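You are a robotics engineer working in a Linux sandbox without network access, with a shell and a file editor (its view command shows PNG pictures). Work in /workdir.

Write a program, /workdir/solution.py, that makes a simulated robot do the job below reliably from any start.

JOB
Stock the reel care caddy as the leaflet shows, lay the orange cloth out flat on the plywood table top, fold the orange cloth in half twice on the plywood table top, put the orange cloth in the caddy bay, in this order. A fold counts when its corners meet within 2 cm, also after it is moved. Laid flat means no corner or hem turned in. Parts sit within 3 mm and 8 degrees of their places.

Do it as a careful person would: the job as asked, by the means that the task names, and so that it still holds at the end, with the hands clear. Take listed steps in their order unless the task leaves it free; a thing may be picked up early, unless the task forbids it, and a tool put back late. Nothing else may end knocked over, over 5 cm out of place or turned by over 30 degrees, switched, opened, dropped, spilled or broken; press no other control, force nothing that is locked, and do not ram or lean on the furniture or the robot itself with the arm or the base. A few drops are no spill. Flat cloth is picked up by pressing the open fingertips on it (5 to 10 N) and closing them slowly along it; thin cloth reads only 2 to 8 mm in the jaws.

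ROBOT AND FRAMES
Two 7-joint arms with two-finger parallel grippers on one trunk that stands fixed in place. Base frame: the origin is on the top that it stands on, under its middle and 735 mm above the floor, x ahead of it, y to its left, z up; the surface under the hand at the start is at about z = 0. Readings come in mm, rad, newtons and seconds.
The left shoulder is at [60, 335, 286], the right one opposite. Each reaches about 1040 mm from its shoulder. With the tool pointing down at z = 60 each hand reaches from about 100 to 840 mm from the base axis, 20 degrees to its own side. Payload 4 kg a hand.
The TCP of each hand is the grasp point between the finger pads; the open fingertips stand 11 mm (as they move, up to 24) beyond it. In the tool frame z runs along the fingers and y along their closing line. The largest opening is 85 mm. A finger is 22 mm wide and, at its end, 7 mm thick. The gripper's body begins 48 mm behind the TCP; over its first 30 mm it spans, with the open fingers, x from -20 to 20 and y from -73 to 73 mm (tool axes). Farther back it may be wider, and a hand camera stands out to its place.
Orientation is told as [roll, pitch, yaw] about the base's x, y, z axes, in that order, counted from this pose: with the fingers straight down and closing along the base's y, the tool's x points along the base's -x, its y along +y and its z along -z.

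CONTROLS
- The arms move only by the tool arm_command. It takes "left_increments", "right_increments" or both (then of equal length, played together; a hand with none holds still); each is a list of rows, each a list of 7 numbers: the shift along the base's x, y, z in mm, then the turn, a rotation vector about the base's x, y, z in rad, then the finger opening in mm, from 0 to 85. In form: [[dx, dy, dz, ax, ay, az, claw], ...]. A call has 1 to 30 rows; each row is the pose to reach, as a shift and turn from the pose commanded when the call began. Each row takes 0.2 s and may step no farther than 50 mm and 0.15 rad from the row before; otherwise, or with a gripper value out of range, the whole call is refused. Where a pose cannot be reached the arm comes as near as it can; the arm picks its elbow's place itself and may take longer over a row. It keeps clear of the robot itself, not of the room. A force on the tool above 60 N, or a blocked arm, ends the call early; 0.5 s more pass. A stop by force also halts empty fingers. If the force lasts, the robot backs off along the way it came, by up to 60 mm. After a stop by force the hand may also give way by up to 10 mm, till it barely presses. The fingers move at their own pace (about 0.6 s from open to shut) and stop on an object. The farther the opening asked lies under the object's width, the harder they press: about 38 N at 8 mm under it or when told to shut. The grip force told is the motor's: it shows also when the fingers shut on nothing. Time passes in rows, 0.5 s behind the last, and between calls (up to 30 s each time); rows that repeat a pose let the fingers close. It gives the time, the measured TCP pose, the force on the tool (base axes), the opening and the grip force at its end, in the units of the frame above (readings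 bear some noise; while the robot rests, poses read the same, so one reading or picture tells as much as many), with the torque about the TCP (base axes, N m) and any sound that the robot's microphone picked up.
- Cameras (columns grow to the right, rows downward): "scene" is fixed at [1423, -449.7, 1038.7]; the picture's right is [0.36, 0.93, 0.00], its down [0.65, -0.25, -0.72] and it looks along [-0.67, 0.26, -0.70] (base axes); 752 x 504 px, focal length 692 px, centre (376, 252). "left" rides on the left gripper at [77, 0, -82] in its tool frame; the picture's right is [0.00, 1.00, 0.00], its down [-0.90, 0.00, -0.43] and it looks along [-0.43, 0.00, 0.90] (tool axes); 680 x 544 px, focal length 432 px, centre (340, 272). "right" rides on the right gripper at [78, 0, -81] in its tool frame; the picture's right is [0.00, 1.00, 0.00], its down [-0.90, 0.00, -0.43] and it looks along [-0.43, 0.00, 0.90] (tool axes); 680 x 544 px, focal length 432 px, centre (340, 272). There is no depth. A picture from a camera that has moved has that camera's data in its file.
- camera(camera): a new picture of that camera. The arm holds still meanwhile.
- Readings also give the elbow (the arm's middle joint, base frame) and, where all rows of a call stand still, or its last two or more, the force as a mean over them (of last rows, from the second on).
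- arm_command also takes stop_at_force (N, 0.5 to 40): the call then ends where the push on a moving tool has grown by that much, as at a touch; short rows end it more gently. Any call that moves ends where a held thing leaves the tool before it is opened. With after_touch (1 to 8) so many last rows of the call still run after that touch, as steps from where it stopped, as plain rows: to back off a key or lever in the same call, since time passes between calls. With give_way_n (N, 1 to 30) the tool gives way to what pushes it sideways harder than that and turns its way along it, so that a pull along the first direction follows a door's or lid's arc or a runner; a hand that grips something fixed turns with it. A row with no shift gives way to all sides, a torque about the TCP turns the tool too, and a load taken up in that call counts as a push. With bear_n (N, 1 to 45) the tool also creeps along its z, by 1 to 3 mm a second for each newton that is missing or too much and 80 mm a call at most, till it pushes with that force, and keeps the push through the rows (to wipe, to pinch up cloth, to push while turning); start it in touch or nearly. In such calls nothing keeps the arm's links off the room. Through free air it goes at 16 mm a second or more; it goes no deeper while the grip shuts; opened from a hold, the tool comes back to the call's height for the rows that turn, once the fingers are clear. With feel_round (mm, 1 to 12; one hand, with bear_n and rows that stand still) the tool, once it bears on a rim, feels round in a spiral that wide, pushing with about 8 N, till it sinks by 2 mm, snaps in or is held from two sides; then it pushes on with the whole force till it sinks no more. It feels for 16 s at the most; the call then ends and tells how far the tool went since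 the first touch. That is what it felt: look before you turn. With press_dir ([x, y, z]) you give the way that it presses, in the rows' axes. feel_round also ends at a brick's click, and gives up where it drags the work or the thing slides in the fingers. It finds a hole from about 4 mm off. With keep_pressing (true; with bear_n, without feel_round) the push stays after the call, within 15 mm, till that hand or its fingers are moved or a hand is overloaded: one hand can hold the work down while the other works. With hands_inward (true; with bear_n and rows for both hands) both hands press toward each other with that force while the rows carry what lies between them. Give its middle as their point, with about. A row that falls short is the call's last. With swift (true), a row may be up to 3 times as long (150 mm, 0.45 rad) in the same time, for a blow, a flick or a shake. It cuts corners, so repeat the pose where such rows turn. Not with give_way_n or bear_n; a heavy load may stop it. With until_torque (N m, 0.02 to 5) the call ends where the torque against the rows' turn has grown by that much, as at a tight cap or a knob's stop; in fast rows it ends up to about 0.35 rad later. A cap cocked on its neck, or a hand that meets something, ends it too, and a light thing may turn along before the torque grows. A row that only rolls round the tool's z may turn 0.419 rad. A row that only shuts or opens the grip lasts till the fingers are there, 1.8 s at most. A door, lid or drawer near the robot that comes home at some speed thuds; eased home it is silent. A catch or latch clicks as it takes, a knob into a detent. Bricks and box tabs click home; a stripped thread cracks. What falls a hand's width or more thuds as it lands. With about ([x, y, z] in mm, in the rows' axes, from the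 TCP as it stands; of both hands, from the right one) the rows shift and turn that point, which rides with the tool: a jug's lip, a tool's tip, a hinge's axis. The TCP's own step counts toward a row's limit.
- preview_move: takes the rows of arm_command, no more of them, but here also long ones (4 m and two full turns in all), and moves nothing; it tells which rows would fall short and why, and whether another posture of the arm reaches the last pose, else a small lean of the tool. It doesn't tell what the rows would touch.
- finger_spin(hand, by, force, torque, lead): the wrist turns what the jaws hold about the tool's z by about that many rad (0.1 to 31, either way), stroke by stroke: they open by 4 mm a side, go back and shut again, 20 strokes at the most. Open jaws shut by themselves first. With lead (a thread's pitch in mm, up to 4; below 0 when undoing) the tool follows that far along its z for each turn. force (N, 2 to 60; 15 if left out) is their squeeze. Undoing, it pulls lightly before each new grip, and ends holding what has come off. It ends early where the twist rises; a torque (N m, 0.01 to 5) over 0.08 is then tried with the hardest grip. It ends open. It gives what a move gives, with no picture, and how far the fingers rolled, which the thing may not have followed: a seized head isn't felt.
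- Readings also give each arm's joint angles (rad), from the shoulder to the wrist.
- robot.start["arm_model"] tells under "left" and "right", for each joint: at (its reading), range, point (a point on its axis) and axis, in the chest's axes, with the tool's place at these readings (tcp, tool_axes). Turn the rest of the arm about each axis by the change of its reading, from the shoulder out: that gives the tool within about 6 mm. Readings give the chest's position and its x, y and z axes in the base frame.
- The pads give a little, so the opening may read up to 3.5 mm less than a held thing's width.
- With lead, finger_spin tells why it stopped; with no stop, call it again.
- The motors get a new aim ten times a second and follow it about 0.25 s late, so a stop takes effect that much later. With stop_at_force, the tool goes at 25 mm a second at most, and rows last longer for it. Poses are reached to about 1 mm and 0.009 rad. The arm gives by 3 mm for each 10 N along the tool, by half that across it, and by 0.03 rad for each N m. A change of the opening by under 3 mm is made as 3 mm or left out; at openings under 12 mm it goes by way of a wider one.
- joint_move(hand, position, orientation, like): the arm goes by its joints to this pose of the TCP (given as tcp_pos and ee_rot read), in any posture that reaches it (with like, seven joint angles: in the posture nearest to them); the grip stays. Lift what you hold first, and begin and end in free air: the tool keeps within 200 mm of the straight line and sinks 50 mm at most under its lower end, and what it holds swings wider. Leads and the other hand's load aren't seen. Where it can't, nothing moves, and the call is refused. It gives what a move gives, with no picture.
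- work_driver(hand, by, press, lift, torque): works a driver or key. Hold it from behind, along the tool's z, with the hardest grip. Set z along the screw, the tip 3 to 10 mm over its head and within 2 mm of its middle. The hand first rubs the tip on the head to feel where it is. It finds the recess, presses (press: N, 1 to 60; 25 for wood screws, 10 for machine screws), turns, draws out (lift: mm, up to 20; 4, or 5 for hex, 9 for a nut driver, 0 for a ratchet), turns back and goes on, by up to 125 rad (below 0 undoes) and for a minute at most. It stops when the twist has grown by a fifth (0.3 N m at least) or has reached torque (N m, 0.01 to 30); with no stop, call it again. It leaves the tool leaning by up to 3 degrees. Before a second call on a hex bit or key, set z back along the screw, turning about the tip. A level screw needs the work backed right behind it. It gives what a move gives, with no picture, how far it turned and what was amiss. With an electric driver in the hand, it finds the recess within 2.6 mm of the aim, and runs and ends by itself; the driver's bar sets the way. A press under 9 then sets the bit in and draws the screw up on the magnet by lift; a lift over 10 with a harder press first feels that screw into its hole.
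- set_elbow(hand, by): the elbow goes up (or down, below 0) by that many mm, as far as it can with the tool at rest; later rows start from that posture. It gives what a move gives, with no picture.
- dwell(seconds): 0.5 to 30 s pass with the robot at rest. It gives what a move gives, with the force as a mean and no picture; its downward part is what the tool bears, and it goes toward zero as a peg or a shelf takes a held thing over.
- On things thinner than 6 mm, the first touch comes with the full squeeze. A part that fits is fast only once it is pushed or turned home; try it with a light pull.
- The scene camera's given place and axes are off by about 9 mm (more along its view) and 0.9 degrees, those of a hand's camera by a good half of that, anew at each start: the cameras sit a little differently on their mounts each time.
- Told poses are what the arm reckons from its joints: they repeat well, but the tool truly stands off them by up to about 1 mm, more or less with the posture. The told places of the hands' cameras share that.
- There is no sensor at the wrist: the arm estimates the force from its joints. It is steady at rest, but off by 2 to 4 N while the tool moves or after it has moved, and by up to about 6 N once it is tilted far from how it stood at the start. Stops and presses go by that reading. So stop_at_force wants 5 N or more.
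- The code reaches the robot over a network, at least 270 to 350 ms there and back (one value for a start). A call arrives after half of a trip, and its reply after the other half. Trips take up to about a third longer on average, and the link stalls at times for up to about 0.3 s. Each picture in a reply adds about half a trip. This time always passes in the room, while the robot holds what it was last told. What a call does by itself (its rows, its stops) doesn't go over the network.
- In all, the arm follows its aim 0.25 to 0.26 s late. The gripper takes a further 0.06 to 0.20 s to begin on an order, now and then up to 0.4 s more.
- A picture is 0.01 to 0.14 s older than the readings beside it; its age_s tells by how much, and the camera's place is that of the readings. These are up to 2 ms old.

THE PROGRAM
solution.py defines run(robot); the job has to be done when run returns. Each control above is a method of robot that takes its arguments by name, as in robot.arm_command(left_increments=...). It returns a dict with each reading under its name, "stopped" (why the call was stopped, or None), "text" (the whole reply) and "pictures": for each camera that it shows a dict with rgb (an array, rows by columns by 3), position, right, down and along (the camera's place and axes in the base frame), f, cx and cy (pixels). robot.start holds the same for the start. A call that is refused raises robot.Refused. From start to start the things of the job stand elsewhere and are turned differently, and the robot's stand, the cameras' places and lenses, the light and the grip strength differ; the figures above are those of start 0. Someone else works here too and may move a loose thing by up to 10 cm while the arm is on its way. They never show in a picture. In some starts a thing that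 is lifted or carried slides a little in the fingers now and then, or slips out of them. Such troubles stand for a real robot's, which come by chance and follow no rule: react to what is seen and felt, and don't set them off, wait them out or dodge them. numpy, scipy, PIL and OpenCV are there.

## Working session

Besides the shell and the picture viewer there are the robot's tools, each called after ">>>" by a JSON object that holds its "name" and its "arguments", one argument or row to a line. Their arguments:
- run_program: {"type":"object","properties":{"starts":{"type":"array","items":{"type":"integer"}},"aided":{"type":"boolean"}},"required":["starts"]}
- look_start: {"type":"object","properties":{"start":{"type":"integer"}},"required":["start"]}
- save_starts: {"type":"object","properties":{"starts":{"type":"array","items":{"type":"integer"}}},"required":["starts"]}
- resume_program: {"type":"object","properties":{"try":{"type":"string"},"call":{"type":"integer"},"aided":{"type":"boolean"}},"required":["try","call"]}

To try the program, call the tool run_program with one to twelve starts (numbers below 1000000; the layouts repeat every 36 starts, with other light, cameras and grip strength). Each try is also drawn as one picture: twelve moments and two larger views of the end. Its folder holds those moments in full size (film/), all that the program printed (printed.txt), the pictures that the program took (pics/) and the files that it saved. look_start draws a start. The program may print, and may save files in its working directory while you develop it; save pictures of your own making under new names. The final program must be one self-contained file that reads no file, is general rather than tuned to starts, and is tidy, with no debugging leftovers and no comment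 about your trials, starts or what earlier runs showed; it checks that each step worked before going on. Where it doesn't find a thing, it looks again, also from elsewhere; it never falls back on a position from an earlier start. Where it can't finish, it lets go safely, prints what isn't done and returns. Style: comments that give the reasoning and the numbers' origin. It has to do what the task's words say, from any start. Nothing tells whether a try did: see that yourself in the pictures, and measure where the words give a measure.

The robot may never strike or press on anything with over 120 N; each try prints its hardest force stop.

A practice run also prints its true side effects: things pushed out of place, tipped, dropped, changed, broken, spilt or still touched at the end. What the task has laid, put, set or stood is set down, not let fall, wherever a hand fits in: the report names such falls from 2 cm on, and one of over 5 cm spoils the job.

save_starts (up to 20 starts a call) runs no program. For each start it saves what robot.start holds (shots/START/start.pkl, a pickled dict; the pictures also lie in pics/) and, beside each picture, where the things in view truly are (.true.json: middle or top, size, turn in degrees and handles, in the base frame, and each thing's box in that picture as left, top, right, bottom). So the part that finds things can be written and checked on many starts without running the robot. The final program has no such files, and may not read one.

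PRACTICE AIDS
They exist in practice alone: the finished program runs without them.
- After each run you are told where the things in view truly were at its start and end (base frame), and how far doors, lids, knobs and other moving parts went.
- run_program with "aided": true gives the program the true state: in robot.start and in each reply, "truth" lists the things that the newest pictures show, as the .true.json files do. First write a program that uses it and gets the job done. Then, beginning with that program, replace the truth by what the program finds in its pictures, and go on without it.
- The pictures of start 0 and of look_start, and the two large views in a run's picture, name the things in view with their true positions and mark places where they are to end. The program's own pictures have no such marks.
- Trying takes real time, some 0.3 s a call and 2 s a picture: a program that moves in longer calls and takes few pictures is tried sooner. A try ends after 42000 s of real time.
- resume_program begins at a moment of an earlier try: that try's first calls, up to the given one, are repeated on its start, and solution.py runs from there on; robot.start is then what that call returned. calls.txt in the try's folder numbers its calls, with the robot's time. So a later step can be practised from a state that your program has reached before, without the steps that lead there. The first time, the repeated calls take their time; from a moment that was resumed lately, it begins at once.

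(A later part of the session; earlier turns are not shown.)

```bash
cd /workdir; cat src/30_caddy.py src/40_parts.py
```

```text
# --------------------------------------------------------------------------- the caddy

# The caddy's build, measured on calibrated pictures of it.
CADDY_HALF = np.array([139.0, 135.0])
BAY_MIDDLE, BAY_HALF, BAY_Z = np.array([0.0, -26.0]), np.array([131.0, 101.0]), 8.0
RACK_V, RACK_HALF_WIDTH, RACK_Z = 105.0, 30.0, 28.0
HOLE_U = np.array([-107.0, -59.0, -15.5, 24.0, 59.5, 91.0, 119.0])
HOLE_D = np.array([39.0, 34.0, 30.0, 26.0, 22.0, 18.0, 15.0])
HOLE_V, HOLE_Z = 108.0, 8.0
LABEL_V, LABEL_HALF = 82.0, np.array([12.75, 4.8])


def rack_edges():
    """Points on the holes' rims and the labels' borders, with normals from dark to light."""
    ring = np.array([toward(a)[:2] for a in np.arange(24) * np.pi / 12])
    points, normals = [], []
    for u, d in zip(HOLE_U, HOLE_D):
        points += list([u, HOLE_V] + ring * d / 2)
        normals += list(ring)
        for s in (-1, 1):
            points += [[u + 4.5 * k, LABEL_V + s * LABEL_HALF[1]] for k in range(-2, 3)]
            points += [[u + s * LABEL_HALF[0], LABEL_V + 2.5 * k] for k in (-1, 1)]
            normals += [[0, -s]] * 5 + [[-s, 0]] * 2
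    return np.array([at(p, RACK_Z) for p in points]), np.array([at(n, 0) for n in normals])


RACK_POINTS, RACK_NORMALS = rack_edges()


def find_rack(view, centre, half, angles):
    """Match dark holes beside white labels in a top view; gives (correlation, caddy pose)."""
    step = 2.5
    ground = grid(centre, (half, half), step, RACK_Z)
    pixels = view.project(ground)
    top = view.sample(view.grey, pixels)
    top = (top - cv2.GaussianBlur(top, (0, 0), 20 / step)) * view.sees(pixels)
    patch = grid((0, 0), (140, 140), step, 0)
    best = -1.0, None
    for angle in angles:
        u, v, _ = np.moveaxis(patch @ turn(angle) + [0, RACK_V, 0], -1, 0)
        du = np.abs(u[..., None] - HOLE_U)
        holes = (np.hypot(du, v[..., None] - HOLE_V) < HOLE_D / 2).any(-1)
        labels = (du < LABEL_HALF[0]).any(-1) & (np.abs(v - LABEL_V) < LABEL_HALF[1])
        rack = (np.abs(u) < CADDY_HALF[0] - 2) & (np.abs(v - RACK_V) < RACK_HALF_WIDTH - 2)
        pattern = labels * 1.0 - holes
        pattern = ((pattern - pattern[rack].mean()) * rack).astype(np.float32)
        match = cv2.matchTemplate(top, pattern, cv2.TM_CCORR)
        energy = cv2.matchTemplate(top * top, rack.astype(np.float32), cv2.TM_CCORR)
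        score = match / np.sqrt((np.abs(energy) + 0.01 * rack.sum()) * (pattern ** 2).sum())
        j, i = np.unravel_index(score.argmax(), score.shape)
        if score[j, i] > best[0]:
            middle = ground[j + len(patch) // 2, i + len(patch) // 2] - turn(angle)[:, 1] * RACK_V
            best = score[j, i], np.array([middle[0], middle[1], wrap(angle)])
    return best


def measure_rack(view, pose, reach):
    """The steepest step within reach of each rack edge: (indices, pixels, pixel normals)."""
    def pixels_of(offsets):
        return view.project(to_base(pose, RACK_POINTS + offsets))

    pixels = pixels_of(0)
    across = pixels_of(RACK_NORMALS) - pixels
    normal = unit((pixels_of(np.cross(UP, RACK_NORMALS)) - pixels)[:, ::-1] * [1, -1])
    normal *= np.sign((normal * across).sum(1))[:, None]
    steps = np.linspace(-1, 1, 41) * max(2.5, reach * np.linalg.norm(across, axis=1).mean())
    pitch = steps[1] - steps[0]
    profile = np.exp(view.sample(view.grey, pixels[:, None] + steps[:, None] * normal[:, None]))
    slope = gaussian_filter1d(profile, 0.6 / pitch, axis=1, order=1, mode="nearest") / pitch
    peak = slope.argmax(1)
    good = (peak % 40 > 0) & view.sees(pixels) & (slope.max(1) > 0.05 * profile.mean(1))
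    a, b, c = (slope[np.arange(len(peak)), np.clip(peak + k, 0, 40)] for k in (-1, 0, 1))
    offset = steps[peak] + pitch * 0.5 * (a - c) / np.minimum(a - 2 * b + c, -1e-9)
    return np.flatnonzero(good), (pixels + offset[:, None] * normal)[good], normal[good]


def rack_misfit(view, pose, edges):
    index, pixels, normal = edges
    return ((view.project(to_base(pose, RACK_POINTS[index])) - pixels) * normal).sum(1)


def fit_rack(view, pose, free_height=False):
    """Refine the pose on one picture; gives (share of edges that fit, pose, edges).

    free_height lets the camera's height give, as it must before the camera is calibrated.
    """
    place, first = view.p, np.append(pose, 0.0)
    x = first

    def misfit(x):
        view.p = place + UP * x[3] * free_height
        # What a partial view of the rack leaves open stays as it was.
        return np.append(rack_misfit(view, x, edges), (x - first) * [0.1, 0.1, 50, 0.01])

    share = 0.0
    for reach in (4.0, 2.5, 1.2):
        edges = measure_rack(view, x, reach)
        if len(edges[0]) < 30:
            share = 0.0
            break
        x = least_squares(misfit, x, loss="soft_l1", f_scale=0.5, x_scale=[1, 1, 0.01, 1]).x
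        share = (np.abs(misfit(x)[:-4]) < 1).sum() / len(RACK_POINTS)
    view.p = place
    return share, x[:3], edges


def refind_rack(view, pose, half, spread, free_height=False):
    """fit_rack from a pose that may be off by half - 140 mm, and by spread in its angle."""
    angles = pose[2] + np.linspace(-spread, spread, 5 + 2 * int(spread / 0.05))
    return fit_rack(view, find_rack(view, to_base(pose, (0, RACK_V, 0)), half, angles)[1],
                    free_height)


def fit_mount(sightings, pose):
    """Fit all (view, edges) at once; gives caddy pose, camera mount and each view's misfit."""
    spread = np.array([8, 8, 12, 0.015, 0.015, 0.015])   # how far a mount is told to be off

    def misfit(x):
        errors = [rack_misfit(view.place(x[3:]), x, edges) for view, edges in sightings]
        return np.concatenate(errors + [x[3:] / spread])

    x = least_squares(misfit, np.append(pose, np.zeros(6)), loss="soft_l1", f_scale=0.5,
                      x_scale="jac").x
    return x[:3], x[3:], [np.median(np.abs(rack_misfit(view.place(x[3:]), x, edges)))
                          for view, edges in sightings]


def label_white(view, pose):
    """The colour of the rack's labels in this picture: the reference for all other colours."""
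    spots = np.concatenate([grid((u, LABEL_V), (11, 3.5), 1, RACK_Z) for u in HOLE_U])
    pixels = view.project(to_base(pose, spots))
    colours = view.sample(view.log, pixels)[view.sees(pixels)]
    bright = colours.mean(1)
    return np.median(colours[bright >= np.percentile(bright, 70)], 0)


# ---------------------------------------------------------------------- the containers

# Mean and spread of each paint in View.tones against the labels' white. The flat top of
# a black cap mirrors the ceiling and looks grey ("lid").
PAINTS = {
    "blue": ((-0.15, -0.45, -1.5), (0.20, 0.17, 0.55)),
    "green": ((-0.40, 0.55, -1.4), (0.22, 0.20, 0.55)),
    "yellow": ((0.27, 1.00, -0.8), (0.15, 0.28, 0.55)),
    "red": ((1.05, 0.28, -1.4), (0.27, 0.20, 0.55)),
    "purple": ((0.50, -0.58, -1.2), (0.20, 0.25, 0.55)),
    "white": ((0.04, 0.03, -0.35), (0.10, 0.12, 0.40)),
    "black": ((0.14, 0.06, -1.95), (0.18, 0.18, 0.45)),
    "lid": ((-0.03, -0.10, -1.05), (0.10, 0.11, 0.50)),
}

# bands: (height of the upper end, radius there, paint), from the foot up.
Part = namedtuple("Part", "name hole radius bands")


def container(name, hole, radius, paint, label, shoulder, neck, height, cap="black"):
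    """A round container with a 15 mm label; neck is (height, radius) where the cap begins."""
    bands = [(label, radius, paint), (label + 15, radius, "white"), (shoulder, radius, paint)]
    if neck:
        bands.append((neck[0], neck[1], paint))
    bands.append((height, neck[2] if neck else radius, cap))
    return Part(name, hole, radius, bands)


# In the leaflet's order: step 2 the two jars, step 3 the two bottles, step 4 the three
# tubes. The holes shrink along the rack, each about 1 mm wider than its container.
PARTS = [
    container("grease jar", 0, 18.9, "blue", 18.5, 36.5, None, 47),
    container("polish jar", 1, 16.4, "white", 26.5, 45, None, 55),
    container("cleaner bottle", 2, 14.5, "green", 48, 65.5, (72, 7.5, 7.5), 86),
    container("reel oil bottle", 3, 12.5, "yellow", 33, 50, (57, 4.5, 1.3), 81),
    container("swab tube", 4, 10.5, "red", 53.5, 71.5, None, 81.5),
    container("wax stick", 5, 8.4, "black", 27, 45, None, 64, cap="white"),
    container("graphite tube", 6, 7.0, "purple", 31, 49, (54, 3.5, 1.3), 75),
]

# Where a container is: the middle of its foot, its axis, and how well the picture agrees.
Sighting = namedtuple("Sighting", "foot axis score")
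NOT_SEEN = Sighting(np.zeros(3), UP, 0.0)


def height_of(part):
    return part.bands[-1][0]


def sunk(part, depth):
    """What shows of the container when it stands that deep in a hole."""
    return part._replace(bands=[(z - depth, r, paint) for z, r, paint in part.bands
                                if z > depth + 3])


def sections(part):
    """(lower height, lower radius, upper height, upper radius, paint) of each band."""
    low = (0.0, part.radius)
    for z, r, paint in part.bands:
        yield (*low, z, r, paint)
        low = z, r


def facing(axis, sight):
    """Two unit vectors across the axis: toward the camera and to the side of that."""
    front = unit(sight - axis * (sight @ axis) + 1e-6 * np.cross(axis, [1, 2, 3]))
    return front, np.cross(axis, front)


def skin(part, axis, sight):
    """Surface points (from the foot) that face a camera in the direction sight, by paint."""
    front, side = facing(axis, sight)
    around = np.array([np.cos(a) * front + np.sin(a) * side for a in np.linspace(-1.1, 1.1, 7)])
    patches = {}
    for z0, r0, z1, r1, paint in sections(part):
        for t in np.arange(2.0, z1 - z0 - 0.9, 5.0) / (z1 - z0):
            patches.setdefault(paint, []).append(axis * (z0 + t * (z1 - z0))
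                                                 + around * (r0 + t * (r1 - r0)))
    z, r, paint = part.bands[-1]
    if r > 5 and sight @ axis > 0.5:
        disc = np.concatenate([around * 0.8, around * -0.8, around[::3] * 0.3]) * r + axis * z
        patches.setdefault("lid" if paint == "black" else paint, []).append(disc)
    return {paint: np.concatenate(rows) for paint, rows in patches.items()}


def contours(part, axis, sight):
    """Points and tangents (from the foot) of the outline and of the borders between bands."""
    front, side = facing(axis, sight)
    points, tangents = [], []

    def arc(z, r, angles):
        for a in angles:
            points.append(axis * z + r * (np.cos(a) * front + np.sin(a) * side))
            tangents.append(np.cos(a) * side - np.sin(a) * front)

    for z0, r0, z1, r1, paint in sections(part):
        if r0 == part.radius:
            arc(z0, r0, np.linspace(-1.3, 1.3, 13))
        if r0 == r1:
            for z, s in itertools.product(np.arange(z0 + 1.5, z1, 3.0), (-1, 1)):
                points.append(axis * z + s * side * r0)
                tangents.append(axis)
    z, r, _ = part.bands[-1]
    if r > 5:
        arc(z, r, np.arange(36) * np.pi / 18)
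    return np.array(points), np.array(tangents)


def paint_maps(view, white):
    """For each paint, how much each pixel looks like it (0 to 1)."""
    tones = view.tones(white)
    return {name: np.exp(-0.5 * (((tones - np.float32(mean)) / np.float32(spread)) ** 2).sum(2))
            for name, (mean, spread) in PAINTS.items()}


def likeness(view, maps, part, feet, axis):
    """How well the container's paints match at each of these feet; all paints count alike."""
    scores = np.zeros(len(feet))
    sights = unit(view.p - feet - axis * height_of(part) / 2)
    groups = np.unique(np.round(sights * 5), axis=0, return_inverse=True)[1].ravel()
    for group in np.unique(groups):   # feet seen from much the same side share their points
        members = groups == group
        shares = []
        for paint, points in skin(part, axis, unit(sights[members].mean(0))).items():
            pixels = view.project(feet[members, None] + points)
            # What is hidden speaks neither for nor against it.
            match = np.where(view.sees(pixels), view.sample(maps[paint], pixels), 0.15)
            shares.append(match.mean(1))
        scores[members] = np.prod(np.array(shares) + 0.004, axis=0) ** (1 / len(shares))
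    return scores


def crispness(view, part, feet, axis):
    """How strong the picture's edges are along the container's contours at each of these feet."""
    foot = feet.mean(0)
    points, tangents = contours(part, axis, unit(view.p - foot - axis * height_of(part) / 2))
    along = unit(view.project(foot + points + tangents) - view.project(foot + points))
    pixels = view.project(feet[:, None] + points)
    across = (view.sample(view.slopes[0], pixels) * along[:, 1:]
              - view.sample(view.slopes[1], pixels) * along[:, :1])
    return (np.sqrt(np.linalg.norm(across, axis=-1)) * view.sees(pixels)).mean(1)


def agreement(view, maps, part, feet, axis):
    """The paints keep a fit from a wrong edge; the contours make it sharp."""
    return likeness(view, maps, part, feet, axis) * (0.05 + crispness(view, part, feet, axis))


def sharpen(view, maps, part, foot, axis):
    """Shift the foot on its level by up to 4 mm, to where the picture agrees best."""
    for half, step in ((4, 0.5), (0.4, 0.1)):
        feet = grid(foot, (half, half), step, foot[2]).reshape(-1, 3)
        foot = feet[agreement(view, maps, part, feet, axis).argmax()]
    return Sighting(foot, axis, likeness(view, maps, part, foot[None], axis)[0])


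def blank_out(view, maps, part, sighting):
    """Cover a container that is accounted for, so that its cap and label pass for no other's."""
    foot, axis, _ = sighting
    rim = np.array([np.cos(a) * x + np.sin(a) * y for x, y in [facing(axis, view.p - foot)]
                    for a in np.arange(12) * np.pi / 6])
    points = np.concatenate([foot + axis * z + rim * r
                             for z, r, *_ in [(0, part.radius)] + part.bands])
    if ((points - view.p) @ view.R[:, 2]).min() > 20:
        hull = cv2.convexHull(view.project(points).round().astype(np.int32))
        for image in maps.values():
            cv2.fillConvexPoly(image, hull, 0.05)


def find_in_grip(view, maps, part, pose, held):
    """The held container in the tool frame: it may have slid or swung between the flat pads."""
    R = axes_of(pose)

    def best(shift, angle, reach, swing):
        shifts = shift + grid((0, 0), (reach, reach), reach / 6, 0).reshape(-1, 3)[:, [0, 2, 1]]
        likely = np.exp(-(shifts[:, 0] / 7) ** 2)   # its weight pulls it down, not aside
        found = []
        for tried in angle + np.linspace(-swing, swing, 13):
            swung = Rot.from_rotvec([0, tried, 0]).as_matrix()
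            feet, axis = swung @ held.foot + shifts, swung @ held.axis
            scores = agreement(view, maps, part, pose[:3] + feet @ R.T, R @ axis) * likely
            k = scores.argmax()
            found.append((Sighting(feet[k], axis, scores[k]), shifts[k], tried))
        return max(found, key=lambda entry: entry[0].score)

    state = np.zeros(3), 0.0
    for reach, swing in ((15, 0.6), (5, 0.15), (1.5, 0.04), (0.5, 0.01)):
        moved, *state = best(*state, reach, swing)
    # One picture tells depth poorly: a change is believed only where it fits clearly better.
    return moved if moved.score > 1.2 * best(np.zeros(3), 0.0, 0.6, 0.01)[0].score else held


def floor_under(caddy, points):
    """Height of what a thing rests on there: the table, the bay's floor, or rack and walls."""
    local = from_base(caddy, points)[..., :2]
    floor = np.where((np.abs(local) < CADDY_HALF).all(-1), RACK_Z, 0.0)
    return np.where((np.abs(local - BAY_MIDDLE) < BAY_HALF).all(-1), BAY_Z, floor)


def places(caddy, centre, half, step):
    """A grid of resting places round the centre."""
    points = grid(centre, (half, half), step, 0).reshape(-1, 3)
    points[:, 2] = floor_under(caddy, points)
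    return points


def near_paint(view, maps, part, points):
    """Which of these points show within 8 pixels of the container's body paint."""
    pixels = view.project(points)
    paint = cv2.dilate(maps[part.bands[0][2]], np.ones((17, 17), np.uint8))
    return view.sees(pixels) & (view.sample(paint, pixels) > 0.3)


def find_standing(view, maps, part, feet):
    """The best of these places for the container upright."""
    feet = feet[near_paint(view, maps, part, feet + UP * part.bands[0][0] / 2)]
    if not len(feet):
        return NOT_SEEN
    return sharpen(view, maps, part, feet[likeness(view, maps, part, feet, UP).argmax()], UP)


def find_lying(view, maps, part, rests):
    """The best of these places, and the best heading, for the container on its side."""
    # The middle of its lowest band lies over the place, one radius up.
    bands = rests + UP * part.radius
    bands, best = bands[near_paint(view, maps, part, bands)], NOT_SEEN
    for angle in np.radians(np.arange(0, 360, 8)) if len(bands) else ():
        feet = bands - toward(angle) * part.bands[0][0] / 2
        scores = likeness(view, maps, part, feet, toward(angle))
        if scores.max() > best.score:
            best = Sighting(feet[scores.argmax()], toward(angle), scores.max())
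    return best


def fit_freely(looks, part, sighting):
    """Place and slant of a fallen container from several (view, maps): it may lean on something."""
    half = height_of(part) / 2
    middle = sighting.foot + sighting.axis * half

    def placed(x):
        angle, slant = heading(sighting.axis) + x[3] / half, x[4] / half
        axis = toward(angle) * np.cos(slant) + UP * np.sin(slant)
        return (middle + x[:3] - axis * half)[None], axis

    def misfit(x):
        return -sum(agreement(view, maps, part, *placed(x))[0] for view, maps in looks)

    # Seen from one side only, a higher place looks much like a nearer one: start from several.
    ray = (looks[0][0].p - middle) / (looks[0][0].p - middle)[2]
    starts = [np.append(ray * up, [0, slant])
              for up, slant in itertools.product((-8, 0, 10, 20), (-12, 0, 12))]
    bounds = [(-30, 30)] * 4 + [(-0.8 * half, 0.8 * half)]
    fits = [minimize(misfit, x, method="Nelder-Mead", bounds=bounds,
                     options={"initial_simplex": x + 4 * np.eye(6, 5), "xatol": 0.2})
            for x in sorted(np.clip(starts, -25, 25), key=misfit)[:3]]
    feet, axis = placed(min(fits, key=lambda fit: fit.fun).x)
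    return Sighting(feet[0], axis,
                    max(likeness(view, maps, part, feet, axis)[0] for view, maps in looks))
```

```bash
cd /workdir; cat src/50_bench.py
```

```text
# --------------------------------------------------------------------------- the bench

# The hand as balls in the tool frame (x, y, z, radius): knuckles, body, camera, wrist.
HAND_BALLS = np.array([[0, 0, -8, 16], [0, 38, -50, 28], [0, -38, -50, 28], [-12, 0, -100, 45],
                       [75, 0, -97, 32], [55, 22, -152, 35], [55, -22, -152, 35],
                       [0, 0, -160, 48], [0, 0, -230, 52], [0, 0, -310, 66]], float)
UPPER_ARM, FOREARM = 421.0, 314.0
LEAFLET_WIDTH, LEAFLET_HEIGHT, LEAFLET_SLOPE = 420.0, 265.0, np.radians(60)
TALLEST = 95.0          # top of the tallest container in the caddy
WALLS = np.array([at(-CADDY_HALF, 0), at(CADDY_HALF, RACK_Z)])
RACK = np.array([[HOLE_U[0] - 20, HOLE_V - 20, 0], [HOLE_U[-1] + 8, HOLE_V + 20, TALLEST]])
CELL = 5.0
BEND = 1.93             # of the wrist; its joint allows 2.04
TWIST = 2.65            # of the camera from the far side; the last joint allows 3.05


def forearm_of(hand, wrist):
    """From the wrist to the elbow, with the elbow up."""
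    span, along = min(dist(wrist, SHOULDER[hand]), LONGEST), unit(wrist - SHOULDER[hand])
    back = (span ** 2 + FOREARM ** 2 - UPPER_ARM ** 2) / (2 * span)
    return unit(UP - along * along[2]) * np.sqrt(max(FOREARM ** 2 - back ** 2, 0)) - along * back


def wrist_bend(hand, pose):
    return np.arccos(np.clip(-unit(forearm_of(hand, wrist_of(pose))) @ axes_of(pose)[:, 2], -1, 1))


def twist(hand, pose):
    return abs(wrap(pose[3] - heading(outward(hand, pose))))


def can_take(hand, pose):
    """Whether the pose is in reach, with the last two joints well off their stops."""
    wrist = wrist_of(pose)
    return bool(SHORTEST <= dist(wrist, SHOULDER[hand]) <= LONGEST + 1
                and np.hypot(*(wrist - SHOULDER[hand])[:2]) > 160
                and np.hypot(*wrist[:2]) > 150                         # off the trunk
                and wrist_bend(hand, pose) < BEND and twist(hand, pose) < TWIST)


def overlook(hand, spot, height, short=0.13):
    """A pose whose camera sees the spot from that height, as nearly from above as it can."""
    way = outward(hand, at(spot, 0))
    for back in sorted(range(-200, 600, 20), key=lambda b: abs(b - height / 10)):
        # Aiming short by that angle puts the spot in the half of the picture free of fingers.
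        pose = pose_at((0, 0, 0), heading(way), way * (CAMERA_PITCH + np.arctan2(back, height) - short))
        pose[:3] = at(spot, height) - back * way - axes_of(pose) @ CAMERA
        wrist = wrist_of(pose)
        # Not over the first joint, nor with the wrist straight: the elbow would swing aside.
        if (SHORTEST + 15 < dist(wrist, SHOULDER[hand]) <= LONGEST and (wrist - SHOULDER[hand]) @ way > 160
                and wrist_bend(hand, pose) > 0.4):
            return pose
    return None


def arm_balls(hand, pose):
    """Centres and radii of balls that enclose the hand and the forearm, out to the elbow."""
    centres = pose[:3] + HAND_BALLS[:, :3] @ axes_of(pose).T
    forearm = centres[-1] + np.outer([0.25, 0.5, 0.75, 1], forearm_of(hand, centres[-1]))
    return np.vstack([centres, forearm]), np.append(HAND_BALLS[:, 3], [55.0] * 4)


def swung_arm(hand, pose):
    """Centres of balls along the arm, with the elbow as far to either side as it may stray in
    one move: by 25 degrees, or by up to 85 where the wrist is nearly straight."""
    shoulder, wrist = SHOULDER[hand], wrist_of(pose)
    swing = unit(wrist - shoulder) * np.clip(1.8 - 2.5 * wrist_bend(hand, pose), 0.45, 1.5)
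    upper, shares = wrist + forearm_of(hand, wrist) - shoulder, np.array([[0.0], [0.2], [0.4], [0.6]])
    elbows = [shoulder + cv2.Rodrigues(side * swing)[0] @ upper for side in (-1, 1)]
    return np.vstack([elbow + shares * (end - elbow) for elbow in elbows for end in (shoulder, wrist)])


def gap_between(poses):
    """The least distance between the two arms at these poses."""
    def whole_arm(hand):
        centres, radii = arm_balls(hand, poses[hand])
        upper = centres[-1] + np.outer([0.2, 0.4, 0.6, 0.8, 1], SHOULDER[hand] - centres[-1])
        return np.vstack([centres, upper]), np.append(radii, [65.0] * 5)

    (a, ra), (b, rb) = map(whole_arm, HANDS)
    return (np.linalg.norm(a[:, None] - b, axis=2) - ra[:, None] - rb).min()


def outside_box(points, low, high):
    return np.linalg.norm(np.maximum(np.maximum(low - points, points - high), 0), axis=-1)


class Bench:
    """What the pictures have shown of the table: caddy, leaflet and the free top."""

    def __init__(self):
        self.caddy = {}       # by hand: each arm's reckoning is about 1 mm off the other's
        self.white = {}       # by hand: the labels' colour in that camera
        self.cells = grid((500, -100), (750, 850), CELL, 0)
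        self.top = np.zeros(self.cells.shape[:2], bool)
        self.room = None      # distance of each cell from the border of the free top
        self.leaflet = None   # its two ends in u and its foot in v
        self.edge = None      # a point on the table's edge in front of the bay, and the way in

    def frame(self):
        return np.mean(list(self.caddy.values()), 0)

    def behind_the_rack(self, hand):
        """Whether that arm has to reach past the leaflet."""
        return from_base(self.frame(), SHOULDER[hand])[1] > 0

    def add_view(self, hand, view):
        """Plywood and cloth are warmer than the labels; the floor and the leaflet are not."""
        pixels = view.project(self.cells)
        tones = cv2.GaussianBlur(view.sample(view.tones(self.white[hand]), pixels), (0, 0), 1)
        warm = (tones[..., 0] + tones[..., 1] > 0.13) & (tones[..., 2] > -1.3) & view.sees(pixels)
        warm = cv2.morphologyEx(warm.astype(np.uint8), cv2.MORPH_OPEN, np.ones((5, 5), np.uint8))
        labels = cv2.connectedComponents(warm, connectivity=4)[1]
        self.top |= (labels == np.bincount(labels[warm > 0], minlength=1).argmax()) & (warm > 0)
        self.map_room()
        self.find_edge(hand, view)

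    def map_room(self):
        local = from_base(self.frame(), self.cells)[..., :2]
        caddy = (np.abs(local) < CADDY_HALF).all(-1)
        free = binary_fill_holes(self.top | caddy) & ~caddy
        self.room = CELL * (distance_transform_edt(free) - distance_transform_edt(~free))
        # The leaflet is what covers the top behind the rack; its ends are sought from outside.
        def first_covered(u, v):
            line = np.column_stack(np.broadcast_arrays(u, v, 0))
            return line[(self.room_at(to_base(self.frame(), line)) < 0).argmax()]

        foot = min(first_covered(u, np.arange(150, 400, CELL))[1] for u in (-80, -40, 0, 40))
        # Its brown drawings can pass for the top, so this is done at several depths.
        first, last = (side * max(abs(first_covered(side * np.arange(400, 0, -CELL), foot + depth)[0])
                                  for depth in (60, 100, 140)) for side in (-1, 1))
        # Where the top beside it wasn't seen, its width tells the end. It may stand a little askew.
        first, last = (max(first, min(last, LEAFLET_WIDTH / 2) - LEAFLET_WIDTH - 15),
                       min(last, max(first, -LEAFLET_WIDTH / 2) + LEAFLET_WIDTH + 55))
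        self.leaflet = first, last, foot - 15
        self.room = np.minimum(self.room, outside_box(local, (first, foot), (last, foot + 200)) - CELL / 2)

    def find_edge(self, hand, view):
        """Fit a line to the table's edge in front of the bay, if the view shows enough of it."""
        rays = to_base(self.frame(), grid((200, -400), (400, 200), 1, 0).transpose(1, 0, 2)[::10])
        pixels = view.project(rays)
        seen, warm = view.sees(pixels), view.sample(view.tones(self.white[hand]), pixels)[..., :2].sum(-1)
        table = warm[seen & (self.room_at(rays) > 20)]
        if len(table) < 1000:
            return
        # The edge is the steepest rise from the floor to the plywood, where no cloth lies on it.
        plywood = np.percentile(table, 20)
        rise = gaussian_filter1d(np.minimum(warm, plywood), 2, axis=1, order=1)
        rise *= ~maximum_filter1d(~seen | (warm > plywood + 0.4), 25, axis=1)
        marks = rays[np.arange(len(rays)), rise.argmax(1)][rise.max(1) > 0.02]
        lines = [np.abs(np.cross(marks - a, unit(b - a))[:, 2]) < 1.5
                 for a, b in itertools.combinations(marks[::2], 2)]
        if lines and max(map(np.sum, lines)) > 14:
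            middle, along, _ = fit_line(marks[max(lines, key=np.sum)])
            if along @ toward(self.frame()[2]) > 0.8:
                self.edge = middle, np.cross(UP, along)

    def overhang(self, points):
        return (self.edge[0] - points) @ self.edge[1]

    def shift_caddy(self, hand, pose):
        change = pose - self.caddy[hand]
        self.caddy = {hand: old + change for hand, old in self.caddy.items()}

    def check_caddy(self, hand, view):
        """Correct the caddy's pose by a few mm from a close view; False if it isn't there."""
        share, pose, _ = fit_rack(view, self.caddy[hand])
        if share > 0.1:
            self.shift_caddy(hand, pose)
        return share > 0.1

    def follow_caddy(self, hand, view, least=0.4):
        """Find the caddy anew in a view from above: it stands loose, and someone may move it."""
        for half, spread in ((180, 0.05), (300, 0.6)):
            share, pose, _ = refind_rack(view, self.caddy[hand], half, spread)
            if share > least:
                self.shift_caddy(hand, pose)
                self.map_room()
                return True
        return False

    def room_at(self, points):
        """How far these points lie inside the free top; below zero outside it."""
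        index = (np.asarray(points)[..., 1::-1] - self.cells[0, 0, 1::-1]) / CELL
        room = map_coordinates(self.room, index.reshape(-1, 2).T, order=1, mode="nearest")
        return room.reshape(index.shape[:-1])

    def cloth_room(self, points):
        """The same for the cloth, which also keeps off the robot's feet."""
        feet = [np.linalg.norm((points - foot)[..., :2], axis=-1) for foot in SHOULDER.values()]
        return np.minimum.reduce([self.room_at(points), points[..., 0] - 120, *np.subtract(feet, 130)])

    def sliding_room(self, points):
        """The same for cloth that may jut over the front edge."""
        return self.cloth_room(points + np.maximum(self.overhang(points) + 90, 0)[..., None] * self.edge[1])

    def over_tall_things(self, points):
        """Whether cloth that hangs at these points would brush the rack or the leaflet."""
        local = from_base(self.frame(), points) * [1, 1, 0]
        first, last, foot = self.leaflet
        return min(outside_box(local, *box).min()
                   for box in (RACK, ([first, foot, 0], [last, foot + 250, 0]))) < 5

    def clearance(self, hand, pose, tallest_in_bay=0.0):
        """How far the arm keeps off the caddy, what stands in it and the leaflet."""
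        (centres, radii), swung = arm_balls(hand, pose), swung_arm(hand, pose)
        local = from_base(self.frame(), np.vstack([centres, swung]))
        radii = np.append(radii, [46.0] * len(swung))
        u, v, z = local.T
        first, last, foot = self.leaflet or (-400, 400, CADDY_HALF[1])
        face = (foot - v) * np.sin(LEAFLET_SLOPE) + z * np.cos(LEAFLET_SLOPE)
        aside = np.maximum(first - u, u - last)
        front = np.maximum(face, z - LEAFLET_HEIGHT)
        leaflet = np.where((aside > 0) & (front > 0), np.hypot(aside, front),
                           np.maximum(aside, front))
        walls = outside_box(local, WALLS[0], at(WALLS[1], max(RACK_Z, tallest_in_bay)))
        return (np.minimum.reduce([leaflet, walls, outside_box(local, *RACK)]) - radii).min()


def route(bench, hand, start, goal, lowest):
    """Up, across and down to the goal, crossing no lower than lowest and clear of the bench."""
    for z in np.arange(lowest, 451, 30):
        ends = [reaching(hand, changed(pose, z=max(pose[2], z))) for pose in (start, goal)]
        ends[0][3] = ends[1][3] + wrap(ends[0][3] - ends[1][3])
        if all(bench.clearance(hand, pose, TALLEST) > 15 for pose in np.linspace(*ends, 12)[1:-1]):
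            break
    return [changed(ends[0], opening=start[6]), ends[1], goal]


def travel(rig, bench, hand, goal, lowest=130.0):
    return rig.go(hand, *route(bench, hand, rig.pose(hand), goal, lowest))


def travel_both(rig, bench, goals, afresh=False):
    """Bring both empty hands to their goals: at once, in turn, or with one parked meanwhile."""
    def ways(plan):
        now = {hand: rig.pose(hand) for hand in HANDS}
        for stage in plan:
            yield {hand: unwound(hand, [now[hand], *(route(bench, hand, now[hand], stage[hand], 130)
                                                     if hand in stage else [now[hand]] * 3)])
                   for hand in HANDS}
            now.update(stage)

    def gap(plan):
        return min(gap_between({hand: way[k] + t * (way[k + 1] - way[k]) for hand, way in stage.items()})
                   for stage in ways(plan) for k in range(3) for t in (0.2, 0.4, 0.6, 0.8))

    if afresh or any(map(rig.astray, HANDS)):
        unwind_both(rig)
    for hand in HANDS:   # all plans count on raised elbows
        rig.raise_elbow(hand)
    in_turn = [[{hand: goals[hand]} for hand in order] for order in (HANDS, HANDS[::-1])]
    plans = [[goals], *in_turn, *([{hand: parking(hand) for hand in plan[1]}, *plan] for plan in in_turn)]
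    for stage in list(ways(next((plan for plan in plans if gap(plan) > 5), max(plans[1:], key=gap)))):
        moving = {hand: way[1:] for hand, way in stage.items() if np.ptp(way, axis=0).max() > 0.01}
        if moving:
            rig.move(moving)
    # If they fall short, a joint has met its stop, or one arm the other.
    return (all(dist(rig.pose(hand)[:3], goals[hand][:3]) < 10 for hand in HANDS)
            or not afresh and travel_both(rig, bench, goals, True))


def unwind_both(rig):
    rig.move({hand: [reaching(hand, changed(rig.pose(hand), z=450))] for hand in HANDS})
    for hand in HANDS * 2:
        if dist(rig.pose(hand)[:3], parking(hand)[:3]) > 20 or rig.astray(hand, 0.6):
            rig.unwind(hand)


def park(rig, bench, hand):
    if dist(rig.pose(hand)[:3], parking(hand)[:3]) > 20:
        travel(rig, bench, hand, parking(hand))


def above(hand, p, turned=0.0):
    """Fingers down over the point, the camera turned by so much from the far side."""
    return reaching(hand, pose_at(p, heading(outward(hand, p)) + turned))


def find_caddy(rig, bench, hand):
    """Look over the table, spot by spot, till the rack shows; gives the caddy's rough pose."""
    for spot in ((400, -80), (400, 200), (400, -380), (700, 150), (700, -300)):
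        pose = overlook(hand, spot, 560)
        if pose is None:
            continue
        travel(rig, bench, hand, pose) if bench.caddy else rig.go(hand, pose)
        view = rig.look(hand)
        share, caddy, edges = fit_rack(
            view, find_rack(view, spot, 450, np.radians(np.arange(0, 360, 3)))[1], True)
        if share > 0.45:
            return caddy, (view, edges)
    raise Trouble("the caddy wasn't found")


def calibrate(rig, bench, hand):
    """Find the caddy, and from views of its rack the camera's true mount.

    Turning the hand tells the mount's shift from the caddy's, moving it tells their turns apart.
    """
    caddy, overview = find_caddy(rig, bench, hand)
    sightings = [overview]
    for u, z, turned in ((70, 260, -1.2), (0, 320, 0), (-70, 240, 1.2), (-60, 300, 0.6),
                         (60, 260, -0.6), (0, 250, 0)):
        rig.go(hand, above(hand, to_base(caddy, (u, 60, z)), turned))
        rig.wait(0.5)
        view = rig.look(hand)
        share, _, edges = refind_rack(view, caddy, 180, 0.05, True)
        if share > 0.45:
            sightings.append((view, edges))
        if len(sightings) >= 4:
            pose, mount, misfits = fit_mount(sightings, caddy)
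            if max(misfits) < 0.5:   # pixels
                rig.mount[hand], bench.caddy[hand] = mount, pose
                bench.white[hand] = label_white(overview[0].place(mount), pose)
                bench.add_view(hand, overview[0])
                return
            del sightings[int(np.argmax(misfits))]
    raise Trouble(f"the {hand} camera couldn't be calibrated on the caddy")


def nearer_hand(p):
    return min(HANDS, key=lambda hand: dist(p[:2], SHOULDER[hand][:2]))


def other(hand):
    return HANDS[hand == "left"]


def survey(rig):
    """Calibrate both cameras and map the table round the caddy."""
    bench = Bench()
    unwind_both(rig)
    for hand in HANDS:
        calibrate(rig, bench, hand)
        for u, v in itertools.product((-400, 400), (-170, 170)):
            spot = to_base(bench.caddy[hand], (u, v, 0))
            pose = overlook(hand, spot, 600)
            if spot[0] > 250 and nearer_hand(spot) == hand and pose is not None:
                travel(rig, bench, hand, pose)
                bench.add_view(hand, rig.look(hand))
        park(rig, bench, hand)
    return bench
```

```bash
cd /workdir; cat src/60_stock.py; sed -n 296,304p src/75_plan.py
```

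```text
# ---------------------------------------------------------------------------- stocking

SURE = 0.33             # likeness: a container in plain view gives over 0.4, other things under 0.3
GRIP_HEIGHT = 48.0      # TCP over the foot: the fingertips clear the rack, the palm the caps
HOVER = 80.0            # over the grip: the fingertips pass over all caps
SLIP = 27.0             # a carried foot keeps this far over things: it may slide 20 mm in the fingers

Grip = namedtuple("Grip", "merit room pose")


def hole_of(part, caddy, z=HOLE_Z):
    return to_base(caddy, (HOLE_U[part.hole], HOLE_V, z))


def in_its_hole(view, maps, part, caddy):
    """Whether the picture shows the container upright and fully down in its own hole."""
    rim = hole_of(part, caddy, RACK_Z)
    down = sharpen(view, maps, sunk(part, RACK_Z - HOLE_Z), rim, UP)
    on_top = sharpen(view, maps, part, rim, UP)
    return down.score > max(0.28, on_top.score) and dist(down.foot, rim) < 3.5


def finger_balls(pose):
    """The two fingers and their links as centres and radii."""
    balls = np.array([[0, side * (pose[6] / 2 + out), z, r] for side in (-1, 1) for out, z, r in
                      ((4, 14, 8), (5, 0, 10), (8, -15, 12), (20, -35, 17))])
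    return pose[:3] + balls[:, :3] @ axes_of(pose).T, balls[:, 3]


def in_tool(pose, sighting):
    """The sighting in the tool frame, once the pads have centred the container between them."""
    R = axes_of(pose)
    return Sighting((sighting.foot - pose[:3]) @ R * [1, 0, 1],
                    unit(sighting.axis @ R * [1, 0, 1]), sighting.score)


def upright(held, foot, facing, opening):
    """The pose that has the held container upright with its foot there."""
    pose = pose_at(foot, facing, toward(facing) * np.arctan2(held.axis[0], -held.axis[2]), opening)
    return changed(pose, by=-axes_of(pose) @ held.foot)


class Stocking:
    """Stands the containers in their holes, one after the other."""

    def __init__(self, rig, bench):
        self.rig, self.bench = rig, bench
        self.seen = {}        # by hole: the last sighting of each container that is still out
        self.seated = set()
        self.refuted = []     # (hole, foot) of sightings that a close look didn't bear out

    def hand_for(self, *points):
        """The arm on the bay's side works clear of the leaflet; it is taken if it reaches."""
        def strain(hand):
            spans = [dist(p[:2], SHOULDER[hand][:2]) for p in points]
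            return (max(0, max(spans) - 690, SHORTEST + 15 - min(spans))
                    + self.bench.behind_the_rack(hand))

        return min(HANDS, key=strain)

    def look(self, hand):
        view = self.rig.look(hand)
        return view, paint_maps(view, self.bench.white[hand])

    def missing(self):
        return [part for part in PARTS if part.hole not in self.seated | set(self.seen)]

    def known(self):
        return {hole: Sighting(hole_of(PARTS[hole], self.bench.frame()), UP, 1.0)
                for hole in self.seated} | self.seen

    def gap(self, part, centres, radii):
        """How far these balls keep off the other containers, each taken as a chain of balls."""
        balls = [[0, 0, -1000, 0]]
        for hole, (foot, axis, _) in self.known().items():
            r, height = PARTS[hole].radius, height_of(PARTS[hole])
            if hole != part.hole:
                balls += [[*(foot + axis * s), r] for s in np.linspace(r / 2, height - r / 2, 9)]
        balls = np.array(balls)
        return (np.linalg.norm(centres[:, None] - balls[:, :3], axis=2)
                - balls[:, 3] - radii[:, None]).min()

    def spot_all(self, hand, centre):
        """Note where one new picture shows the containers that are missing."""
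        view, maps = self.look(hand)
        self.bench.follow_caddy(hand, view)
        caddy = self.bench.caddy[hand]
        rests = places(caddy, centre, 200, 3.0)
        rests = rests[np.where(rests[:, 2] > 0, True, self.bench.room_at(rests) > 10)]
        for hole, sighting in self.known().items():
            blank_out(view, maps, PARTS[hole], sighting)
        # The black and the white one come last: the others' caps and labels look like them.
        for part in sorted(self.missing(), key=lambda p: p.bands[0][2] in ("black", "white")):
            here = rests
            for foot in (foot for hole, foot in self.refuted if hole == part.hole):
                here = here[np.linalg.norm(here - foot, axis=1) > 25]
            sighting = find_standing(view, maps, part, here)
            if sighting.score < 0.45:
                if in_its_hole(view, maps, part, caddy):
                    self.seated.add(part.hole)
                    continue
                sighting = max(sighting, find_lying(view, maps, part, here), key=lambda s: s.score)
            if sighting.score > SURE:
                self.seen[part.hole] = sighting
                blank_out(view, maps, part, sighting)

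    def search(self):
        """Look at the bay from several sides, then round the caddy, till all containers show."""
        self.seen = {}
        for u, v in ((0, -26), (0, 90), (0, -230), (240, 0), (-240, 0)):
            spot = to_base(self.bench.frame(), (u, v, 0))
            hand = self.hand_for(spot)
            park(self.rig, self.bench, other(hand))
            for turned in (-1.1, 1.1, 0, -1.9, 1.9):
                # From 70 mm beyond the spot the camera looks back at it and sees things' sides.
                beyond = 70 * toward(heading(outward(hand, spot)) + turned)
                pose = above(hand, at(spot + beyond, 290), turned)
                if can_take(hand, pose) and self.bench.clearance(hand, pose) > 20:
                    travel(self.rig, self.bench, hand, pose)
                    self.spot_all(hand, spot)
                if not self.missing():
                    return
        self.refuted = []

    def top_grips(self, hand, part, foot):
        """Grips from above; closing across the rack's line is best, as so it goes in the hole."""
        along = self.bench.caddy[hand][2]
        for angle in np.radians(np.arange(-90, 91, 15)):
            pose = reaching(hand, pose_at(foot + UP * GRIP_HEIGHT, along + angle,
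                                          opening=2 * part.radius + 23))
            if can_take(hand, pose):
                room = min(self.gap(part, *finger_balls(pose)),
                           self.bench.clearance(hand, pose) + 10, 6)
                yield Grip(room - abs(angle), room, pose)

    def side_grips(self, hand, part, sighting):
        """Grips across a fallen container, with the fingers leaning toward its foot."""
        caddy, (foot, axis, _) = self.bench.caddy[hand], sighting
        along, body = unit(at(axis, 0)), [z for z, r, _ in part.bands if r == part.radius][-1]
        across = np.cross(UP, along)
        for lean, back, s, aside in itertools.product(
                np.radians([45, 35, 25, 15]), (0, np.pi), (min(body - 10, 42), 26), (0, -7, 7)):
            point = foot + axis * s
            pose = pose_at(point + across * aside, heading(along) + back, -along * lean,
                           2 * part.radius + 21)
            pose[:3] -= 10 * axes_of(pose)[:, 2]
            # The shut fingertips stay 2 mm off whatever lies under them.
            tips = [point + across * (aside + side * (part.radius + out))
                    for side in (-1, 1) for out in (12, 18)]
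            lowest = floor_under(caddy, np.array(tips)).max() + 2
            raised = max(0, lowest + tip_drop(changed(pose, opening=2 * part.radius)) - pose[2])
            pose[2] += raised
            if can_take(hand, pose) and lowest < point[2] + part.radius / 3:
                balls = [np.concatenate(pair) for pair in
                         zip(finger_balls(pose), (b[1:] for b in arm_balls(hand, pose)))]
                # Once the container is upright, the hand must still be over the table.
                headroom = ((balls[0] - foot) @ axis - balls[1])[:-4].min()
                room = min(self.gap(part, *balls), self.bench.clearance(hand, pose) + 22, headroom, 8)
                yield Grip(room + 4 * lean - 0.2 * raised - 0.1 * abs(aside) + 0.05 * s, room, pose)

    def best_grip(self, hand, part, sighting):
        grips = (self.top_grips(hand, part, sighting.foot) if sighting.axis[2] == 1
                 else self.side_grips(hand, part, sighting))
        return max(grips, key=lambda grip: grip.merit, default=Grip(-np.inf, -np.inf, None))

    def close_on(self, hand, part):
        rig, width = self.rig, 2 * part.radius
        # 5 mm under its width presses with about 20 N: enough, and no harm to a thin tube.
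        rig.go(hand, *(changed(rig.pose(hand), opening=width + d) for d in (5, -5)))
        return self.holds(hand, part)

    def holds(self, hand, part):
        return (self.rig.read[hand + "_grip_force"] > 8
                and abs(self.rig.width(hand) - 2 * part.radius) < 4)

    def let_go(self, hand, part):
        rig = self.rig
        here = changed(rig.pose(hand), opening=max(rig.opening[hand], 2 * part.radius + 13))
        rig.go(hand, here)
        back = here[:3] - axes_of(here)[:, 2] * HOVER   # out along the fingers
        rig.go(hand, reaching(hand, pose_at(back, here[3], here[4:6], here[6])))

    def look_at_grip(self, hand, part, held):
        view, maps = self.look(hand)
        return view, find_in_grip(view, maps, part, self.rig.pose(hand), held)

    def stand_at(self, hand, part, held, foot, facing):
        """Carry what is held over the caps to that place, set it down upright and let go."""
        rig, opening = self.rig, self.rig.opening[hand]
        high = upright(held, at(foot, TALLEST + SLIP), facing, opening)
        rig.go(hand, changed(rig.pose(hand), z=max(high[2], 190)), high, step=25)
        if self.holds(hand, part):
            held = self.look_at_grip(hand, part, held)[1]
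            rig.go(hand, upright(held, foot + 20 * UP, facing, opening), step=25)
            rig.feel_down(hand, upright(held, foot - 6 * UP, facing, opening), 6)
        self.let_go(hand, part)

    def take(self, hand, part):
        """Grip the standing container; gives its sighting in the tool frame, or None."""
        rig, foot = self.rig, self.seen[part.hole].foot
        grip = self.best_grip(hand, part, self.seen[part.hole]).pose
        # Someone may move it at any time: look from above, and again from between the fingers.
        # From 20 mm aside the camera sees enough of even the squat jar's side.
        hover = changed(grip, opening=WIDE, by=UP * HOVER + 20 * toward(grip[3]))
        travel(rig, self.bench, hand, reaching(hand, hover))
        sighting = find_standing(*self.look(hand), part, places(self.bench.caddy[hand], foot, 21, 2))
        if sighting.score < SURE:
            self.refuted.append((part.hole, foot))
            return None
        self.seen[part.hole], grip = sighting, changed(grip, by=sighting.foot - foot)
        rig.go(hand, reaching(hand, changed(grip, by=UP * HOVER)))
        if rig.feel_down(hand, grip, 8):
            sighting = sharpen(*self.look(hand), part, sighting.foot, UP)
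            # The palm hides the cap now, so the likeness is lower.
            if sighting.score > 0.2 and self.close_on(hand, part):
                return in_tool(rig.pose(hand), sighting)
        self.let_go(hand, part)
        return None

    def low_way(self, part, start):
        """A way for the foot, just over the rack, between the others to its hole; or None."""
        caddy = self.bench.frame()
        across = toward(caddy[2] + np.pi / 2) * (part.radius + 4)
        outline = np.array([UP * -10, UP * 20, UP * 45 + across, UP * 45 - across])
        radii = np.array([part.radius, part.radius, 13, 13])

        def room(way):
            points = np.concatenate([np.linspace(a, b, 16) for a, b in zip(way, way[1:])])
            return self.gap(part, (points[:, None] + outline).reshape(-1, 3), np.tile(radii, 48))

        # Over to a lane that runs along the rack, down that lane, and square to the hole.
        end = HOLE_U[part.hole]
        ways = [np.vstack([start, to_base(caddy, [[u, v, z], [end, v, z], [end, HOLE_V, z]])])
                for u, v, z in grid((0, 20), (130, 70), 10, start[2]).reshape(-1, 3)]
        best = max(ways, key=lambda way: min(room(way), 8) - 0.01 * sum(map(dist, way, way[1:])))
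        return best if room(best) > 3 else None

    def carry(self, hand, part, held):
        """Bring the container over its hole."""
        rig, caddy, grip = self.rig, self.bench.caddy[hand], self.rig.pose(hand)
        start, end, way = self.seen[part.hole].foot, hole_of(part, caddy, RACK_Z + SLIP), None
        # Carried low it has little way to fall; otherwise it goes over all the caps.
        if abs(wrap(caddy[2] - grip[3])) < 0.1 and not self.missing() and start[2] == BAY_Z:
            way = self.low_way(part, at(start, end[2]))
        if way is not None:
            rig.go(hand, *(upright(held, p, caddy[2], grip[6]) for p in way), stop_at_force=10)
        if way is None or dist(rig.pose(hand)[:3], upright(held, end, caddy[2], 0)[:3]) > 5:
            high = upright(held, at(end, TALLEST + SLIP), caddy[2], grip[6])
            if self.holds(hand, part):
                rig.go(hand, changed(rig.pose(hand), z=high[2]), high,
                       upright(held, end, caddy[2], grip[6]), step=25)

    def insert(self, hand, part, held):
        """Lower the container into its hole and let go; gives None then, else how it is held."""
        rig, opening = self.rig, self.rig.opening[hand]
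        for attempt in range(3):
            if not self.holds(hand, part):
                break
            # It may have slid on the way, and the caddy stands loose: look at both.
            view, held = self.look_at_grip(hand, part, held)
            if not self.bench.check_caddy(hand, view):
                rig.go(hand, reaching(hand, changed(rig.pose(hand), z=270)), step=25)
                if not self.bench.follow_caddy(hand, rig.look(hand), 0.24):
                    break
                caddy = self.bench.caddy[hand]
                rig.go(hand, *(upright(held, hole_of(part, caddy, z + SLIP), caddy[2], opening)
                               for z in (TALLEST, RACK_Z)), step=25)
                continue
            caddy = self.bench.caddy[hand]
            over, down = (upright(held, hole_of(part, caddy, z), caddy[2], opening)
                          for z in (RACK_Z + 5, HOLE_Z - 8))
            rig.go(hand, changed(over, z=max(over[2], rig.pose(hand)[2])))
            rig.go(hand, over, down, stop_at_force=6)
            if attempt and rig.pose(hand)[2] > down[2] + 14 and self.holds(hand, part):
                rig.go(hand, rig.pose(hand), bear_n=8, feel_round=3)
                rig.go(hand, changed(rig.pose(hand), z=down[2]), stop_at_force=6)
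            if rig.pose(hand)[2] < down[2] + 14:   # on the rim it would be 28 mm short
                self.let_go(hand, part)
                return None
            rig.go(hand, changed(rig.pose(hand), z=over[2] + 8))
        return held

    def seat(self, hand, part):
        rig, bench, held = self.rig, self.bench, self.take(hand, part)
        if held is None:
            return
        self.refuted, facing = [], rig.pose(hand)[3]
        self.carry(hand, part, held)
        held = self.insert(hand, part, held)
        if held is None:
            rig.go(hand, changed(rig.pose(hand), opening=WIDE, by=15 * toward(bench.caddy[hand][2])))
            view, maps = self.look(hand)
            if bench.check_caddy(hand, view) and in_its_hole(view, maps, part, bench.caddy[hand]):
                self.seated.add(part.hole)
        elif self.holds(hand, part):
            self.stand_at(hand, part, held, self.seen[part.hole].foot, facing)   # to start afresh
        else:
            self.let_go(hand, part)

    def stand_up(self, hand, part):
        """Pick up a fallen container, turn it upright and stand it on the free table top; gives
        its sighting there."""
        rig, bench, sighting, looks = self.rig, self.bench, self.seen[part.hole], []
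        middle = sighting.foot + sighting.axis * height_of(part) / 2
        for turned in (-1.2, 1.2):
            beyond = 10 * toward(heading(outward(hand, middle)) + turned)
            travel(rig, bench, hand, above(hand, at(middle + beyond, 150), turned))
            looks.append(self.look(hand))
        sighting = fit_freely(looks, part, sighting)
        grip = self.best_grip(hand, part, sighting).pose
        if sighting.score < 0.28 or grip is None:
            self.refuted.append((part.hole, self.seen[part.hole].foot))
            return None
        travel(rig, bench, hand, reaching(hand, changed(grip, z=TALLEST + 50)))
        if not rig.feel_down(hand, grip, 7):
            rig.go(hand, changed(rig.pose(hand), by=3 * UP))
        if not self.close_on(hand, part):
            self.let_go(hand, part)
            return None
        self.refuted, grip, options = [], rig.pose(hand), []
        held = in_tool(grip, sighting)
        for foot, facing in itertools.product(places(bench.frame(), bench.frame(), 280, 40),
                                              np.radians(np.arange(0, 360, 30))):
            if (bench.room_at(foot) > 60 and 350 < dist(foot[:2], SHOULDER[hand][:2]) < 660
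                    and abs(from_base(bench.frame(), foot)[0]) < 220):   # short of the cloth
                pose = upright(held, foot, facing, grip[6])
                if all(can_take(hand, changed(pose, by=UP * up)) for up in (0, 140)):
                    room = min(bench.clearance(hand, pose, TALLEST),
                               self.gap(part, *arm_balls(hand, pose)), 30)
                    options.append((room - 0.02 * dist(foot, middle)
                                    - 3 * abs(wrap(facing - grip[3])), foot, facing))
        if not options:
            self.let_go(hand, part)
            return None
        _, foot, facing = max(options, key=lambda option: option[0])
        self.stand_at(hand, part, held, foot, facing)
        return Sighting(foot, UP, 1.0)

    def stock(self):
        """Go on till all containers stand in their holes."""
        for _ in range(4 * len(PARTS)):
            if self.missing():
                self.search()
            jobs = [(self.hand_for(sighting.foot, hole_of(PARTS[hole], self.bench.frame())),
                     PARTS[hole], sighting) for hole, sighting in sorted(self.seen.items())]
            # In the leaflet's order, except that one which is hemmed in waits for the others.
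            rooms = [min(self.best_grip(*job).room, 0) for job in jobs]
            if not jobs:
                break
            hand, part, sighting = jobs[np.argmax(rooms)]
            if max(rooms) < -15:   # more likely a mirage, such as its picture on the leaflet
                self.refuted.append((part.hole, self.seen.pop(part.hole).foot))
                continue
            park(self.rig, self.bench, other(hand))
            self.seen[part.hole] = (self.seat if sighting.axis[2] == 1 else self.stand_up)(hand, part)
            self.seen = {hole: sighting for hole, sighting in self.seen.items() if sighting}
        left = [part.name for part in PARTS if part.hole not in self.seated]
        if left:
            raise Trouble("not in the caddy's holes: " + ", ".join(left))


                    point = middles + toward(angle) * end * drape.span + trail * (back - WRIST_BACK * np.sin(drape.nod))
                    reach = np.linalg.norm((point - SHOULDER[hand])[:, :2], axis=1)
                    cost += (np.maximum(np.maximum(reach - easy, 430 - reach), 0) / 150) ** 2
                cost += (np.linalg.norm((middles + quad.mean(0) - SHOULDER[hand])[:, :2], axis=1) / 800) ** 4
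                # The knuckles of a hand that nods are low, 85 mm behind the cloth.
                knuckles = from_base(bench.frame(), middles + toward(angle) * end * drape.span - trail * 85)
                cost += drape.nod * (np.maximum(40 - outside_box(knuckles, *WALLS), 0) / 10
                                     + 100 * (knuckles[:, 1] > -40) * (np.abs(knuckles[:, 0]) < 400))
            self.all += [(cost[k], Lane(middles[k], angle, trail)) for k in np.argsort(cost)[:16] if cost[k] < 15]
```

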